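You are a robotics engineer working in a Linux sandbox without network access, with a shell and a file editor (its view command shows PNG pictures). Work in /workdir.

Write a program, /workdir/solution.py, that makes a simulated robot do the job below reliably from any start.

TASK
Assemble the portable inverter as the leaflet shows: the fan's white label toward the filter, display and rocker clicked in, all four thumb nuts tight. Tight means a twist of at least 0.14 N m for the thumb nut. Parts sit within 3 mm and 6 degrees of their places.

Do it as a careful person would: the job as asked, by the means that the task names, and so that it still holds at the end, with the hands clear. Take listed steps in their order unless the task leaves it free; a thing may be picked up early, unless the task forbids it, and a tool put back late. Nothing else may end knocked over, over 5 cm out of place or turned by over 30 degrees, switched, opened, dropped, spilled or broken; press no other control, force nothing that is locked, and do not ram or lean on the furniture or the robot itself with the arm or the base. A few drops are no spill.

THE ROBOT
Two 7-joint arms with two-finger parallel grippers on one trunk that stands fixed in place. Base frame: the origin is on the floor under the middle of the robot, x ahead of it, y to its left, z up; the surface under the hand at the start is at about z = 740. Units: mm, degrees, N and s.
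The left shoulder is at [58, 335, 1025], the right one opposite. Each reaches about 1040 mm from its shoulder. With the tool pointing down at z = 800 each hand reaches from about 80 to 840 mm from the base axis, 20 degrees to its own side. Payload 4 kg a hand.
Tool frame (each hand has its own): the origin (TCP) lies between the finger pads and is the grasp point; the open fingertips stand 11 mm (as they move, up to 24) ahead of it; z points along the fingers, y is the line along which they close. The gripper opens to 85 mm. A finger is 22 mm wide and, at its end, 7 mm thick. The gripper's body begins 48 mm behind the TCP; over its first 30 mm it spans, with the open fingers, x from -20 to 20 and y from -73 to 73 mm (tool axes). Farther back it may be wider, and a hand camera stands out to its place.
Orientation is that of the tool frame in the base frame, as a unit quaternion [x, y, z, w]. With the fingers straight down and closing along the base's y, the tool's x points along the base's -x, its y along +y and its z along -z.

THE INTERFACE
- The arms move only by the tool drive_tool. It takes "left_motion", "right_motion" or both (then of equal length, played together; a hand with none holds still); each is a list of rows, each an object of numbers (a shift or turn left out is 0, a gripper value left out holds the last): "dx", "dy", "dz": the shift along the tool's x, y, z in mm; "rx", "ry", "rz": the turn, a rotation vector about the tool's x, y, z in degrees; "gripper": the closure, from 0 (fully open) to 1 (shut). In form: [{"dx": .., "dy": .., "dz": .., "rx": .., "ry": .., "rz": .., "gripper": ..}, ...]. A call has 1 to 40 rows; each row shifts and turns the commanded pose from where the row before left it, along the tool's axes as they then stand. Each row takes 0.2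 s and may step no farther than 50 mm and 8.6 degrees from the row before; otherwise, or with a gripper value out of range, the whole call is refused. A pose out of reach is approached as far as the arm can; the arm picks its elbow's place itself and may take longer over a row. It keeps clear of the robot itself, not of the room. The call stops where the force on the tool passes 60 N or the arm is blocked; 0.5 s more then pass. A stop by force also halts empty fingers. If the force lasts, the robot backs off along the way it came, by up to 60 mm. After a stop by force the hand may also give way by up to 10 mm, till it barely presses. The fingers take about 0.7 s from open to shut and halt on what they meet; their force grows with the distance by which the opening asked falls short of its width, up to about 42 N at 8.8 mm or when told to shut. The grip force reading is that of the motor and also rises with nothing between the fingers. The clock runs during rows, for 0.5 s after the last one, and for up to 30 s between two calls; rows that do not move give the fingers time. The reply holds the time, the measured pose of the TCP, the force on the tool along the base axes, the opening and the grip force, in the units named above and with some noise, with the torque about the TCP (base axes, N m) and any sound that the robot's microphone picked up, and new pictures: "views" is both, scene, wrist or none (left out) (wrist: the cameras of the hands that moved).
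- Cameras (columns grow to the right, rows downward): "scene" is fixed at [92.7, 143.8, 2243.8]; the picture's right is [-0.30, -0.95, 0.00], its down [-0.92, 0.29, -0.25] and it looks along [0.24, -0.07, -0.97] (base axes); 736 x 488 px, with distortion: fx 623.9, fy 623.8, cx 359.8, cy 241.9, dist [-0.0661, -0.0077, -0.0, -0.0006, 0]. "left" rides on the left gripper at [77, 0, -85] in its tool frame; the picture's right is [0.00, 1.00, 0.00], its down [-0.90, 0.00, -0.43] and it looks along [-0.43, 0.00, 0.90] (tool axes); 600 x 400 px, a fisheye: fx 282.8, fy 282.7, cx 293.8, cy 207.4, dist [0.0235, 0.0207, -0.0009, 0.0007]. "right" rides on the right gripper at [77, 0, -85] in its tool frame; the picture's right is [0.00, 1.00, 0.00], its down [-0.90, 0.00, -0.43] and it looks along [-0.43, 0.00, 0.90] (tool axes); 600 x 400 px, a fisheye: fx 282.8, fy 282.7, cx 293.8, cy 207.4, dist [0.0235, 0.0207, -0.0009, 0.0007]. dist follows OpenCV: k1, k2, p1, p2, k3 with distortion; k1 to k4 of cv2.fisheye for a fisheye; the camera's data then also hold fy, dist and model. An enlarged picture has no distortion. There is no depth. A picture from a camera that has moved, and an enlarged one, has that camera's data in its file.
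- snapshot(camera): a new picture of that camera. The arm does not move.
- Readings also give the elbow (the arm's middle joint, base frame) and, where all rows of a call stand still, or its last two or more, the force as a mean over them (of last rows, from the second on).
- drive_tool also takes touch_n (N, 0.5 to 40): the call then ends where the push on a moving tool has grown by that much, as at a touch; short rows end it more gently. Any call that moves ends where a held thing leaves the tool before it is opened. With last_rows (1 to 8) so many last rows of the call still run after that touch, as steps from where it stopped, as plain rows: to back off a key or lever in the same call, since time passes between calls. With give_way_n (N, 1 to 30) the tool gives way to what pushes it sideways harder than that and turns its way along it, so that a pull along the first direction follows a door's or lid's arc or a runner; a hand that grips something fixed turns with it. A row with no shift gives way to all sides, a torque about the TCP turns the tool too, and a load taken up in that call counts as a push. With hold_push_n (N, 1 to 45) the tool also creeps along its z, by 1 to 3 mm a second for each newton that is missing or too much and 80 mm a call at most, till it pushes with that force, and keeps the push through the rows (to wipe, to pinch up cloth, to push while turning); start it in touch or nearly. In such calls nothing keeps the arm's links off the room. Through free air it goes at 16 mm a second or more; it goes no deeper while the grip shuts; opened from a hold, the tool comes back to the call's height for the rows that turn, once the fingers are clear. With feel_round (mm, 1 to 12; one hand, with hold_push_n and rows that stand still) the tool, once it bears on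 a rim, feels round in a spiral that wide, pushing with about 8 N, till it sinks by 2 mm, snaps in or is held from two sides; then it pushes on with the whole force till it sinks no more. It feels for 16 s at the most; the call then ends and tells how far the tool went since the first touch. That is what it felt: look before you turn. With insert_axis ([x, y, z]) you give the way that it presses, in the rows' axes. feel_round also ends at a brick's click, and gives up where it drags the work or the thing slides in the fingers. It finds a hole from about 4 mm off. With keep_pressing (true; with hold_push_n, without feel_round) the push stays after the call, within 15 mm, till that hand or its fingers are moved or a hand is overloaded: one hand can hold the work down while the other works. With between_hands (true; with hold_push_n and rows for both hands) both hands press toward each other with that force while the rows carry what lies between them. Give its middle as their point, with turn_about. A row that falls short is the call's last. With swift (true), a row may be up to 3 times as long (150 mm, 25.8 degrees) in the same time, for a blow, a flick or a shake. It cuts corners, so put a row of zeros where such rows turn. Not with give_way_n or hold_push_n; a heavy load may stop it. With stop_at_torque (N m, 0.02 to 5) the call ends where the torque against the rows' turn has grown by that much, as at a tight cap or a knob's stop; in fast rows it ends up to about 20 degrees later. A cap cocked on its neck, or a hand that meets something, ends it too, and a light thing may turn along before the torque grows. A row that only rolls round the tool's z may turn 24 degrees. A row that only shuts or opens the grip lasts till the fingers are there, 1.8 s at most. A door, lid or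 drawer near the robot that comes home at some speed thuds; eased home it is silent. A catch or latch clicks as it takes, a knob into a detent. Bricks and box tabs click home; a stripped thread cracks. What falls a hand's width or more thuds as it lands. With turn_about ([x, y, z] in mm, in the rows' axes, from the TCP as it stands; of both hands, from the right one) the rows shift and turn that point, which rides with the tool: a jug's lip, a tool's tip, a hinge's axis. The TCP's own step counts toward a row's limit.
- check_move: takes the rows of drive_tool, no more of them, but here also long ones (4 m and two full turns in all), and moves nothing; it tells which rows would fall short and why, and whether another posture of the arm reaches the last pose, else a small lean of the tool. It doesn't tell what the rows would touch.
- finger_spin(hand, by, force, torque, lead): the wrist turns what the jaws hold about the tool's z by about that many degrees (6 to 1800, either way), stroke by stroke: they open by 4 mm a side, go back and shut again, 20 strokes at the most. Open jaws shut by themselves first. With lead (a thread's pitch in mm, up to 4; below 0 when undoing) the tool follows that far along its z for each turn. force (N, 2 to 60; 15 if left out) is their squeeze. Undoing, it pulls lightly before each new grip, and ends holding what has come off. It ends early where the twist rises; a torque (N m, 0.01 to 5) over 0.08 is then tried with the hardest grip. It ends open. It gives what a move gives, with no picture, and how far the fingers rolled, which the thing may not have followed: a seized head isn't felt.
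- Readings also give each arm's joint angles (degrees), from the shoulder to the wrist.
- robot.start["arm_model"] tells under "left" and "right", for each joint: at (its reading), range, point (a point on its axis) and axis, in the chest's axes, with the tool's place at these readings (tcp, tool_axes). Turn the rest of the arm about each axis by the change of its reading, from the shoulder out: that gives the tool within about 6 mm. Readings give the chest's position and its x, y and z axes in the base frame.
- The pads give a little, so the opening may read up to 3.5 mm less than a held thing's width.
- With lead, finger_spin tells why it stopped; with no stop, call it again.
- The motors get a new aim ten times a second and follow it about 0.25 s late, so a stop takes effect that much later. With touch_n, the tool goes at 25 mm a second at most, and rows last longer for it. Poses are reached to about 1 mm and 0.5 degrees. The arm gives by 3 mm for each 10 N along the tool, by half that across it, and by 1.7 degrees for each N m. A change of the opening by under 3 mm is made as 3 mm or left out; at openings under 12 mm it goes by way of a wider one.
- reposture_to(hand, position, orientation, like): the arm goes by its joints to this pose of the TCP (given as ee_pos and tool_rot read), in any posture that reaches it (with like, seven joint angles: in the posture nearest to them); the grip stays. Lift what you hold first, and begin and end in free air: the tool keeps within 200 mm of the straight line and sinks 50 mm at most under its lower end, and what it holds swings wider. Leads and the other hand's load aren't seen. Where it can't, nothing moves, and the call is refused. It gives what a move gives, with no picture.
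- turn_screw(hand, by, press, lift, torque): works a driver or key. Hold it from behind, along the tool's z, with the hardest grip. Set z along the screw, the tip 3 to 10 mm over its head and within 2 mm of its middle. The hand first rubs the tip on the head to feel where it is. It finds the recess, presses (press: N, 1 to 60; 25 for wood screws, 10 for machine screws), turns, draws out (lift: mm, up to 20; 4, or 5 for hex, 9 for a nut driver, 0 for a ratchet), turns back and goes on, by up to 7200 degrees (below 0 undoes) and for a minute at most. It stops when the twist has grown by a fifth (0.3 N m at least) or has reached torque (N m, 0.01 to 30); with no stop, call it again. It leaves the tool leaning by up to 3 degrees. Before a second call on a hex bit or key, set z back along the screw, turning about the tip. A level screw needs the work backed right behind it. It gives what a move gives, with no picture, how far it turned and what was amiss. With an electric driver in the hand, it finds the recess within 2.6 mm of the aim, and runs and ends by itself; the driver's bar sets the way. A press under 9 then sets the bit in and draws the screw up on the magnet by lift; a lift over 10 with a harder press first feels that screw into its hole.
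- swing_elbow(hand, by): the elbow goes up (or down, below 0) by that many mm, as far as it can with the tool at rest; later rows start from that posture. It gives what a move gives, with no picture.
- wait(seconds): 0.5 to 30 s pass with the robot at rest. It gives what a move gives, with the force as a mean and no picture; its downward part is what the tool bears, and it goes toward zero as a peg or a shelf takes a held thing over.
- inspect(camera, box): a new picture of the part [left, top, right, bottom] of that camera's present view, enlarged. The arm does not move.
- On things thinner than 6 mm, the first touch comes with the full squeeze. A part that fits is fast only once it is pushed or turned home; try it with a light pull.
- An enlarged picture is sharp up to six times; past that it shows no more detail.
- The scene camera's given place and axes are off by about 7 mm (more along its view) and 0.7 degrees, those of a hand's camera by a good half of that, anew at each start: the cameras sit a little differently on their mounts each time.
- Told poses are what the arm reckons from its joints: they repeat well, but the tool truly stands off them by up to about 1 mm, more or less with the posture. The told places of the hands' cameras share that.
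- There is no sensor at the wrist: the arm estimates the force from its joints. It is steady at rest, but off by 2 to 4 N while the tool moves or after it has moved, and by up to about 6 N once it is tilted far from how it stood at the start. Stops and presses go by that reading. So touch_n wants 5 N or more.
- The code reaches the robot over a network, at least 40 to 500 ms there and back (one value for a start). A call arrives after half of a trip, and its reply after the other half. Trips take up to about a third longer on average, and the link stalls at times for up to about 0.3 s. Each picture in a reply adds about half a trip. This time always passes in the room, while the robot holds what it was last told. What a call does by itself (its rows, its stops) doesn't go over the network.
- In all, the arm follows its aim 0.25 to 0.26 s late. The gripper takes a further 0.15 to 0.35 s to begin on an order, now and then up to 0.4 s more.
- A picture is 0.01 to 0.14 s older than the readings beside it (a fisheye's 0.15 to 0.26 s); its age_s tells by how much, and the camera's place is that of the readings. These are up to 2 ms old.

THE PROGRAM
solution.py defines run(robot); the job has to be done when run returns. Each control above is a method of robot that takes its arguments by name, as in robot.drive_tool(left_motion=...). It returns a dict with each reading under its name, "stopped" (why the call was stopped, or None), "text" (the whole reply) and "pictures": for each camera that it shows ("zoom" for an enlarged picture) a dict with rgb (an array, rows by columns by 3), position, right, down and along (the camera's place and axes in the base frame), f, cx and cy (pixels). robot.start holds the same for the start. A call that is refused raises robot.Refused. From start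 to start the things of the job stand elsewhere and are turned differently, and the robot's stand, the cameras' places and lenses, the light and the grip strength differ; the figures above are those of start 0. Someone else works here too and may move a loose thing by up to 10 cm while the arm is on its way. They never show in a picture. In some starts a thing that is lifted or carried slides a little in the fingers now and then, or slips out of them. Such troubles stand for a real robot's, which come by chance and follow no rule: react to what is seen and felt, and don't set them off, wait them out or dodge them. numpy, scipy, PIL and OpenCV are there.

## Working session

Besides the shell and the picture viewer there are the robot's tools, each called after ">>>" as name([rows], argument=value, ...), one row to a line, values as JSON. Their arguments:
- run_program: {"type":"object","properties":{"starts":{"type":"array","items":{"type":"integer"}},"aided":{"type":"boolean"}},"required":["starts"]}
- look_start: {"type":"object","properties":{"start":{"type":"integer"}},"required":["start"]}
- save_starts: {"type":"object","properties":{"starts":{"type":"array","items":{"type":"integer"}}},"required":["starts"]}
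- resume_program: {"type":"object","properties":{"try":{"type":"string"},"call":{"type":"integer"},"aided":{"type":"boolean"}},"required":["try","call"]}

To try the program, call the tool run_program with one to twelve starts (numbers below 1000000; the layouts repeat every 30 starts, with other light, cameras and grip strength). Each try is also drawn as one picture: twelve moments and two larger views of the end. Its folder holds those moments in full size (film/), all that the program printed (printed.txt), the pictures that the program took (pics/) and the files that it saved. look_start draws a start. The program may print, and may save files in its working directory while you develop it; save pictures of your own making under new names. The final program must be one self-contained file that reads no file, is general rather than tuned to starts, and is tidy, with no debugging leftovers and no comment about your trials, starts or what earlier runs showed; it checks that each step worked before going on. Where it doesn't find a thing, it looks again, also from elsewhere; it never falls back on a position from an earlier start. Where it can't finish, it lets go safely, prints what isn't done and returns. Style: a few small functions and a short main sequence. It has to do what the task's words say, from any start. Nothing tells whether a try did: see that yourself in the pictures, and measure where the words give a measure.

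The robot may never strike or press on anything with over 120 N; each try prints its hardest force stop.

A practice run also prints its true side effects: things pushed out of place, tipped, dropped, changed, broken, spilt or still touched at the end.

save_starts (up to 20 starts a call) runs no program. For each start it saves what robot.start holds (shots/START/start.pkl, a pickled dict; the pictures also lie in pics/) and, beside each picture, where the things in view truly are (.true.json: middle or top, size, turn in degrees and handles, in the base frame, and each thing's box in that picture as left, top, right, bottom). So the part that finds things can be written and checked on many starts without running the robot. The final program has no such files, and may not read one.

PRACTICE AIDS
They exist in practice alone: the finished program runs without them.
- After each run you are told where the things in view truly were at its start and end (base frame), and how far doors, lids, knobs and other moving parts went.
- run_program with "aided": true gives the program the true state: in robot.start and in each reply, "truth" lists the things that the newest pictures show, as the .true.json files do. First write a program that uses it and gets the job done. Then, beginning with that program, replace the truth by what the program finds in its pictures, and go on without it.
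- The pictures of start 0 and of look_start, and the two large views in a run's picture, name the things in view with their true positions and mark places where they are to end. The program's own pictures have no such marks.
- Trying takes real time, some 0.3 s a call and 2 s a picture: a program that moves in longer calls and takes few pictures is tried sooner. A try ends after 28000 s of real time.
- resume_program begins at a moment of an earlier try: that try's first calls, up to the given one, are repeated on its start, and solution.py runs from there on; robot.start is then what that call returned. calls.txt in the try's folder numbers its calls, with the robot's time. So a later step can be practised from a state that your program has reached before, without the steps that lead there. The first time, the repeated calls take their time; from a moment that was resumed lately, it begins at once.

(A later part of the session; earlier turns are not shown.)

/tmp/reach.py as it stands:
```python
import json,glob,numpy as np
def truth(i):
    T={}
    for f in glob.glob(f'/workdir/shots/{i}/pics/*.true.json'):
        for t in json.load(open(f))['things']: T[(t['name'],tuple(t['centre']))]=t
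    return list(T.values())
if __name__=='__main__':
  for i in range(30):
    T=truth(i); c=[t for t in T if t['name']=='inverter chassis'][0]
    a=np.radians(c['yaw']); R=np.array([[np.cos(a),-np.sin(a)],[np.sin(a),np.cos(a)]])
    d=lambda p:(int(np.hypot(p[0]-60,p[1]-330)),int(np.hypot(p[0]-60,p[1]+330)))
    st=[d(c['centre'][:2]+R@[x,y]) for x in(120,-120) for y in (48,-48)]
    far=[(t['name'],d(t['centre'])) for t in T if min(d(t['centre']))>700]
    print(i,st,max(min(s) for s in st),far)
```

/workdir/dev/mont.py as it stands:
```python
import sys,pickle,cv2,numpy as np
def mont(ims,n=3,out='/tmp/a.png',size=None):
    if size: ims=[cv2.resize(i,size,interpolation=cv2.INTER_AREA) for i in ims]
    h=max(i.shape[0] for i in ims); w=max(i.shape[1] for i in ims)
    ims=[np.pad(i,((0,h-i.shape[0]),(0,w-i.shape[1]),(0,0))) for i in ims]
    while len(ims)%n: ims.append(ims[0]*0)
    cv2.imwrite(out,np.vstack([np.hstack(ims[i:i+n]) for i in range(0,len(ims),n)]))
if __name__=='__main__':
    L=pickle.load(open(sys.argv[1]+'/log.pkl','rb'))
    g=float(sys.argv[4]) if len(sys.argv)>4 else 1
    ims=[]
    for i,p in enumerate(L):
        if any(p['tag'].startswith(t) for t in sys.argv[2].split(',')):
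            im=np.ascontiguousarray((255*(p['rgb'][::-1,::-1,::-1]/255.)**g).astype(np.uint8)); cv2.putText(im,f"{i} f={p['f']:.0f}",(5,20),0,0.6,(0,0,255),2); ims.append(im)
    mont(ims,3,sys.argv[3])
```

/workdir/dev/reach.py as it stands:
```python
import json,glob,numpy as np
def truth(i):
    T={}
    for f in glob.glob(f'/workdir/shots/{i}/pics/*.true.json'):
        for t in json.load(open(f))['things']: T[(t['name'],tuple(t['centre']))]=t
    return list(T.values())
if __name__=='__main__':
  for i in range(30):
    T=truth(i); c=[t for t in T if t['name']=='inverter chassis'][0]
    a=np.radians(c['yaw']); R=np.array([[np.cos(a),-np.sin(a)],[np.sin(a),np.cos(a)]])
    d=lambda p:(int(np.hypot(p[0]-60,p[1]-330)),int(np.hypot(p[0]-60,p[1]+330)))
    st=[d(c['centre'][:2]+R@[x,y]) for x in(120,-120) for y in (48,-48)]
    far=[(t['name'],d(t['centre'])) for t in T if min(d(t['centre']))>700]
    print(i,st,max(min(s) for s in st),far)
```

View /tmp/a.png

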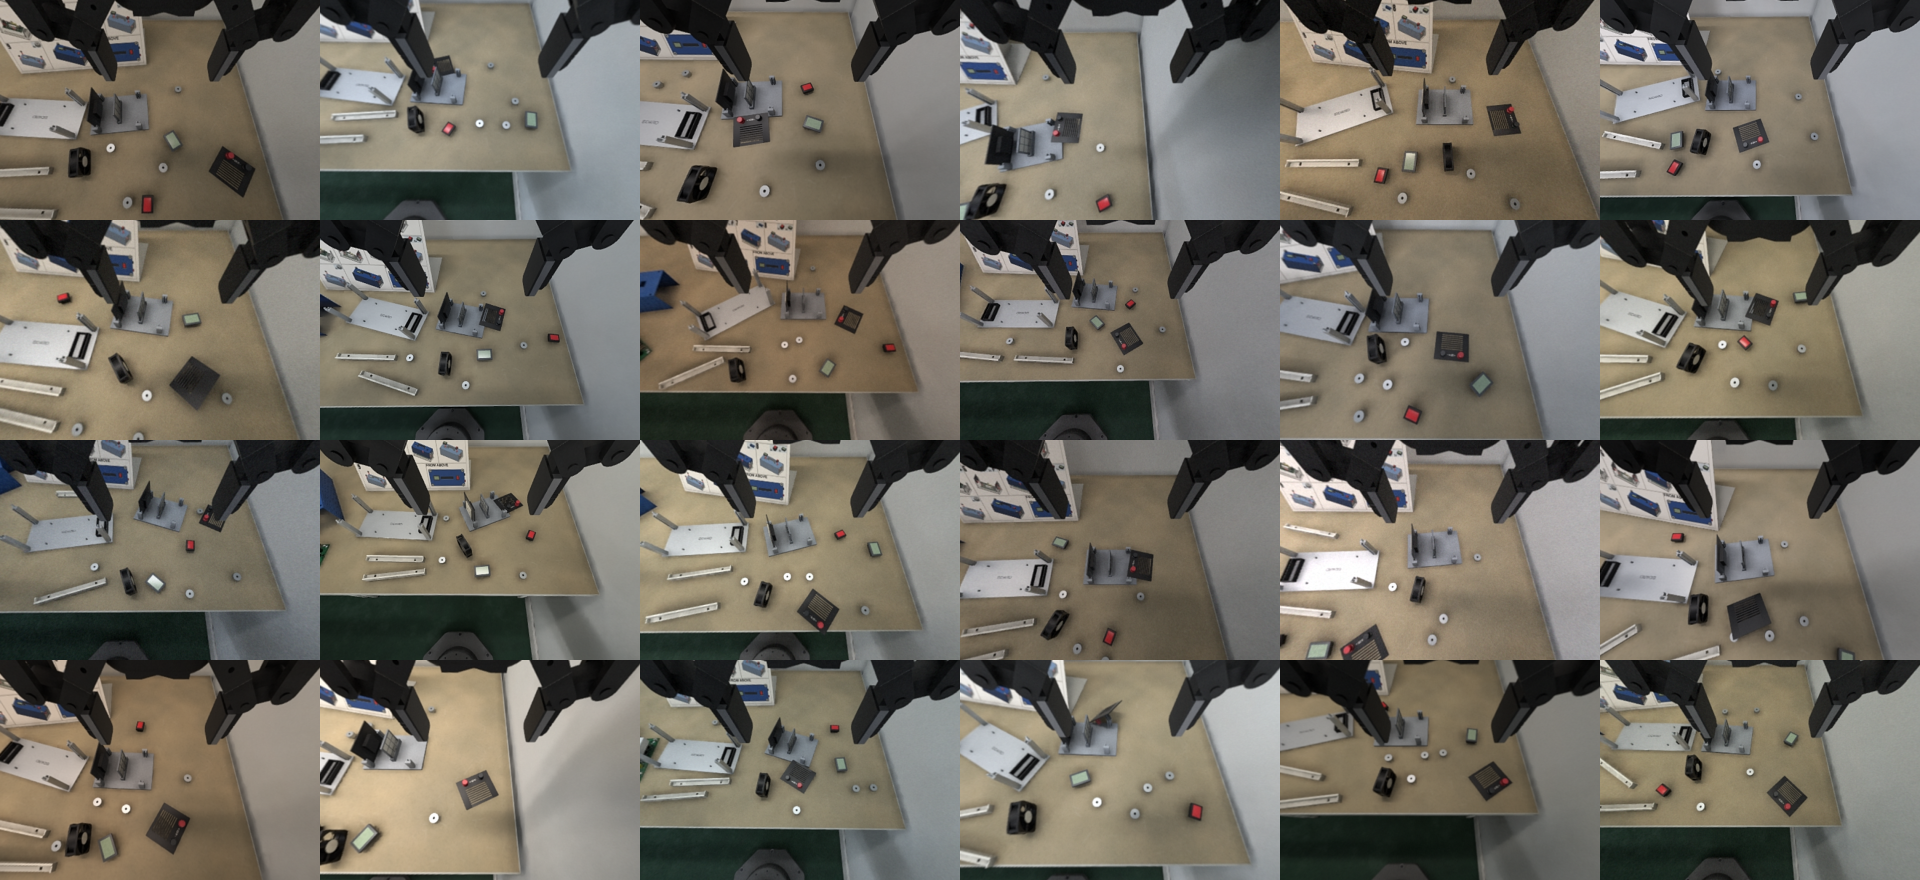

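```bash
cd /workdir && cat dev/dims_parts.txt dev/dims_chassis.txt | cut -c1-260; cat dev/pick.py; python - <<'E'
import sys; sys.path.insert(0,'dev')
from reach import truth
for i in range(30):
    T=truth(i); print(i,[(t['tilt'],t['foot_top_z'][0]-740,t['foot_top_z'][1]-740) for n in ('louv','outlet','air') for t in T if t['name'].startswith(n)],end=' | ')
E
python - <<'E'
import sys; sys.path.insert(0,'/workdir/dev')
import pickle,numpy as np
from mont import mont
ims=[]
for r in (6,17,21,26):
    L=pickle.load(open(f'/workdir/runs/006_start{r}/log.pkl','rb')); ims.append(L[-1]['rgb'][::-1,::-1,::-1])
L=pickle.load(open(f'/workdir/runs/004_start3/log.pkl','rb'))
ims+=[p['rgb'][::-1,::-1,::-1] for p in L if p['tag']=='fan'][:2]
L=pickle.load(open(f'/workdir/runs/007_start3/log.pkl','rb'))
ims+=[p['rgb'][::-1,::-1,::-1] for p in L if p['tag'] in('fan','rocker')]
mont([(255*(i/255)**.7).astype('u1') for i in ims],4,size=(420,420))
E
```

```text
== rail
L=88.26 W=8.11 z1=7.78 wy=2.56 ty=4.49 H=17.75 hx=60.15 h=2.83 hy=-2.53 ex=84.60 tx=86.41
pose [375.93 -56.06 740.  ] [0.   0.   0.49] support 0.83 
== board
L=84.04 W=41.01 z1=4.13 t0=0.58 t1=44.48 u0=-4.07 u1=10.05 tz=47.78 h0=-10.93 h1=55.04 g0=-41.04 g1=-19.26 hb=28.11 hz=47.99 ax=-4.02 ay=31.06 az=39.11 ar=6.80 bx=65.70 by=17.52 bz=30.02 br=5.92 cx=67.21 cy=-0.02 r0=-78.74 r1=-54.29 s0=-14.35 s1=-4.68 rz=25.24
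pose [358.77 149.48 740.  ] [ 0.   -0.    0.41] support 0.80 
== cover
L=131.35 W=55.96 z0=77.38 H=77.38 wi=53.94 sx=119.40(~2.0) sy=49.66(~2.0) h=3.20(~2.0) l0=36.37(~0.2) l1=47.42 lw=6.83 hb=96.68(~0.2) d0=-100.30(~2.0) d1=-59.70(~2.0) dw=13.30(~2.0) r0=70.30(~2.0) r1=89.70(~2.0) rw=13.30(~2.0) hl=47.60 hw=7.77 ht=107.80(~0.2)
pose [545.76 313.2  740.  ] [ 0.  -0.  -0.1] support 0.91 
== stand
L=80.20 W=55.90 z1=6.77 c=55.12 y0=45.99 y1=53.13 H=37.05 r0=2.90 r1=5.03 ry=40.56 fx=5.38 fy=33.77 fz=20.86
pose [ 489.16 -314.64  740.  ] [-0.   -0.    0.39] support 0.72 
[ 0.66  0.03 -0.   -0.   -0.    0.39]
== filt
t=1.94 W=29.93 i=26.29 t2=1.50(~2.0) g=9.00(~2.0) gw=0.70(~2.0)
pose [ 489.19 -314.58  746.92] [-0.01  0.06  0.4 ] support 0.87 
[ 0.61  0.08  6.92 -0.01  0.06  0.4 ]
== outlet
t=0.01 W=44.82 H=77.31 sx=4.03 sw=22.98 s0=15.45(~0.2) s1=57.17(~0.2) bx=11.16 bw=18.65 b0=12.05(~0.3) b1=55.47(~0.2) p1=43.62(~0.2) p0=31.84(~0.2) py=9.57 pr=2.58 pr1=2.60
pose [ 477.75 -259.46  747.  ] [0.01 1.67 0.41] support 0.62 
[-55.69  -0.63   7.     0.01   1.67   0.41]
== louv
t=1.25 W=44.66 H=75.80 sw=28.02 s0=7.15 p=5.42 g=2.48 ty=22.08 tz=62.31 tx=19.36 tr=7.08 tt=5.60 br=7.63
pose [ 534.67 -441.81  741.54] [-0.52  0.44  1.44] support 0.85 
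== fan
t=10.04 i=6.46 W=30.08 c=29.81 e=20.14 m1=28.13 m2=27.60 lx=10.63(~0.2) lr=10.61(~0.3) sc=25.06 sr=1.74
pose [ 364.26 -259.52  740.  ] [-0.    0.   -0.42] support 0.82 
== display
L=22.83 W=15.84 z0=11.08 H=18.75 bl=20.06 bw=13.04 zb=2.43 fl=18.07 fw=11.06 fz=19.21
pose [ 332.94 -198.4   740.  ] [-0.    0.   -0.14] support 0.82 
== rocker
L=12.43 W=15.91 z0=11.33(~0.2) H=18.88 bl=9.47 bw=14.00 zb=2.26(~0.2) fl=8.01 fw=12.00 gl=8.06 gw=12.04 fz=21.68
pose [ 354.1  -519.36  740.  ] [-0.   -0.    0.28] support 0.69 
== nut
H=12.99(~0.2) r=10.25 h=2.82 R=11.06
pose [ 371.32 -388.08  740.  ] [ 0.    0.   -0.75] support 0.98 
== cover
L=131.33 W=55.95 z0=77.37 H=77.44 wi=53.93 sx=119.30 sy=49.62 h=3.13 l0=36.93 l1=47.53 lw=6.80 hb=98.16(~0.2) d0=-100.58 d1=-59.93 dw=13.32 r0=70.41 r1=90.00 rw=13.29 hl=47.72 hw=7.77 ht=107.70(~0.2)
pose [545.76 313.19 740.  ] [ 0.   -0.01 -0.1 ] support 0.91 
== outlet
W=44.53 sx=4.89 sw=22.88 s0=15.64(~0.2) s1=58.44 bx=10.61 bw=18.44 b0=19.20(~0.2) b1=55.34 p1=44.70(~0.2) p0=32.62 py=9.55 pr=2.61 pr1=2.63
pose [ 478.19 -260.57  747.  ] [-0.   -0.11 -0.01] support 0.74 
[-54.51  -0.42   7.    -0.     0.89   0.39]
== filt
t=1.64 W=29.86 i=25.66 t2=1.50(~2.0) g=9.02 gw=0.95
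pose [ 489.2  -314.64  747.06] [-0.01 -0.01  0.33] support 0.83 
[ 0.67  0.07  7.06 -0.01 -0.01  0.33]
W=55.76 z0=2.44 z1=5.69 px0=112.34 px1=126.44 py0=45.16 py1=53.17 ty0=46.01 ty1=52.46 pz=81.97 r0=114.33 r1=117.85 t1=116.45 r3=124.43 r2=120.93 t2=122.32 ry=40.62 rz=81.98 sx=119.38 sy=49.66 sr=2.47 st=1.40 gx=-8.03 gd=60.19 gy=36.62 gz=12.63 gr=2.47 gt=1.21 
pose [529.09 -58.76 740.  ] [-0.   -0.01 -0.27] support 0.86 arm rms [0.14 0.07 0.17 0.02 0.02 0.02]
{'left': array([ 4.13, -1.26,  1.39, -0.23, -0.  ,  0.26]), 'right': array([ 2.64,  4.21, -3.82,  0.29,  0.1 ,  0.39])} [0.21 0.17 0.16 0.02 0.03 0.07 0.25 0.21 0.2  0.03 0.04 0.07]
"""rectify pictures onto planes of a part frame, with mm grid, for reading dimensions"""
import sys,pickle
exec(open('/workdir/src/a_geometry.py').read())
sys.path.insert(0,'/workdir/dev')
from mont import mont
def campose(p):
    C=np.eye(4);C[:3]=np.stack([p['right'],p['down'],p['along'],p['position']],1); return C
def rect(p,T,us,vs,scale,C=None,g=0.6,grid=10):
    C=campose(p) if C is None else C
    U,V=np.meshgrid(np.arange(us[0],us[1],1/scale),np.arange(vs[1],vs[0],-1/scale))
    P=apply(inverse(C)@T,np.stack([U,V,0*U],-1))
    im=cv2.remap(p['rgb'][...,::-1],(p['cx']+p['f']*P[...,0]/P[...,2]).astype('f4'),(p['cy']+p['f']*P[...,1]/P[...,2]).astype('f4'),2)
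    im=(255*(im/255)**g).astype('u1')
    for u in range(int(np.ceil(us[0]/grid))*grid,int(us[1]),grid):
        for v in range(int(np.ceil(vs[0]/grid))*grid,int(vs[1]),grid):
            cv2.circle(im,(int((u-us[0])*scale),int((vs[1]-v)*scale)),3 if u%50==0 and v%50==0 else 1,(0,0,255) if u and v else (0,255,0),-1)
    return im
L4=pickle.load(open('/workdir/runs/004_start3/log.pkl','rb')); L7=pickle.load(open('/workdir/runs/007_start3/log.pkl','rb'))
0 [(90, 0.0, 20.0), (1, 7.0, 83.0), (0, 7.0, 67.0)] | 1 [(88, 0.0, 29.0), (1, 7.0, 83.0), (0, 7.0, 67.0)] | 2 [(84, 0.0, 28.0), (1, 7.0, 83.0), (0, 7.0, 67.0)] | 3 [(84, 0.0, 30.0), (1, 7.0, 83.0), (0, 7.0, 67.0)] | 4 [(90, 0.0, 20.0), (1, 7.0, 83.0), (0, 7.0, 67.0)] | 5 [(90, 0.0, 20.0), (1, 7.0, 83.0), (0, 7.0, 67.0)] | 6 [(72, -17.0, 26.0), (1, 7.0, 83.0), (0, 7.0, 67.0)] | 7 [(96, 0.0, 29.0), (1, 7.0, 83.0), (0, 7.0, 67.0)] | 8 [(90, 0.0, 20.0), (1, 7.0, 83.0), (0, 7.0, 67.0)] | 9 [(90, 0.0, 20.0), (1, 7.0, 83.0), (0, 7.0, 67.0)] | 10 [(90, 0.0, 20.0), (1, 7.0, 83.0), (0, 7.0, 67.0)] | 11 [(95, 0.0, 29.0), (1, 7.0, 83.0), (0, 7.0, 67.0)] | 12 [(90, 0.0, 20.0), (1, 7.0, 83.0), (0, 7.0, 67.0)] | 13 [(91, 0.0, 30.0), (1, 7.0, 83.0), (0, 7.0, 67.0)] | 14 [(90, 0.0, 20.0), (1, 7.0, 83.0), (0, 7.0, 67.0)] | 15 [(83, 0.0, 31.0), (1, 7.0, 83.0), (0, 7.0, 67.0)] | 16 [(90, 0.0, 20.0), (1, 7.0, 83.0), (0, 7.0, 67.0)] | 17 [(72, -17.0, 26.0), (1, 7.0, 83.0), (0, 7.0, 67.0)] | 18 [(90, 0.0, 20.0), (1, 7.0, 83.0), (0, 7.0, 67.0)] | 19 [(90, 0.0, 20.0), (1, 7.0, 83.0), (0, 7.0, 67.0)] | 20 [(96, 0.0, 28.0), (1, 7.0, 83.0), (0, 7.0, 67.0)] | 21 [(80, -13.0, 72.0), (1, 7.0, 83.0), (0, 7.0, 67.0)] | 22 [(90, 0.0, 20.0), (1, 7.0, 83.0), (0, 7.0, 67.0)] | 23 [(90, 0.0, 20.0), (1, 7.0, 83.0), (0, 7.0, 67.0)] | 24 [(90, 0.0, 20.0), (1, 7.0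, 83.0), (0, 7.0, 67.0)] | 25 [(90, 0.0, 20.0), (1, 7.0, 83.0), (0, 7.0, 67.0)] | 26 [(79, -10.0, 24.0), (1, 7.0, 83.0), (0, 7.0, 67.0)] | 27 [(97, 0.0, 29.0), (1, 7.0, 83.0), (0, 7.0, 67.0)] | 28 [(90, 0.0, 20.0), (1, 7.0, 83.0), (0, 7.0, 67.0)] | 29 [(90, 0.0, 20.0), (1, 7.0, 83.0), (0, 7.0, 67.0)] | 
```

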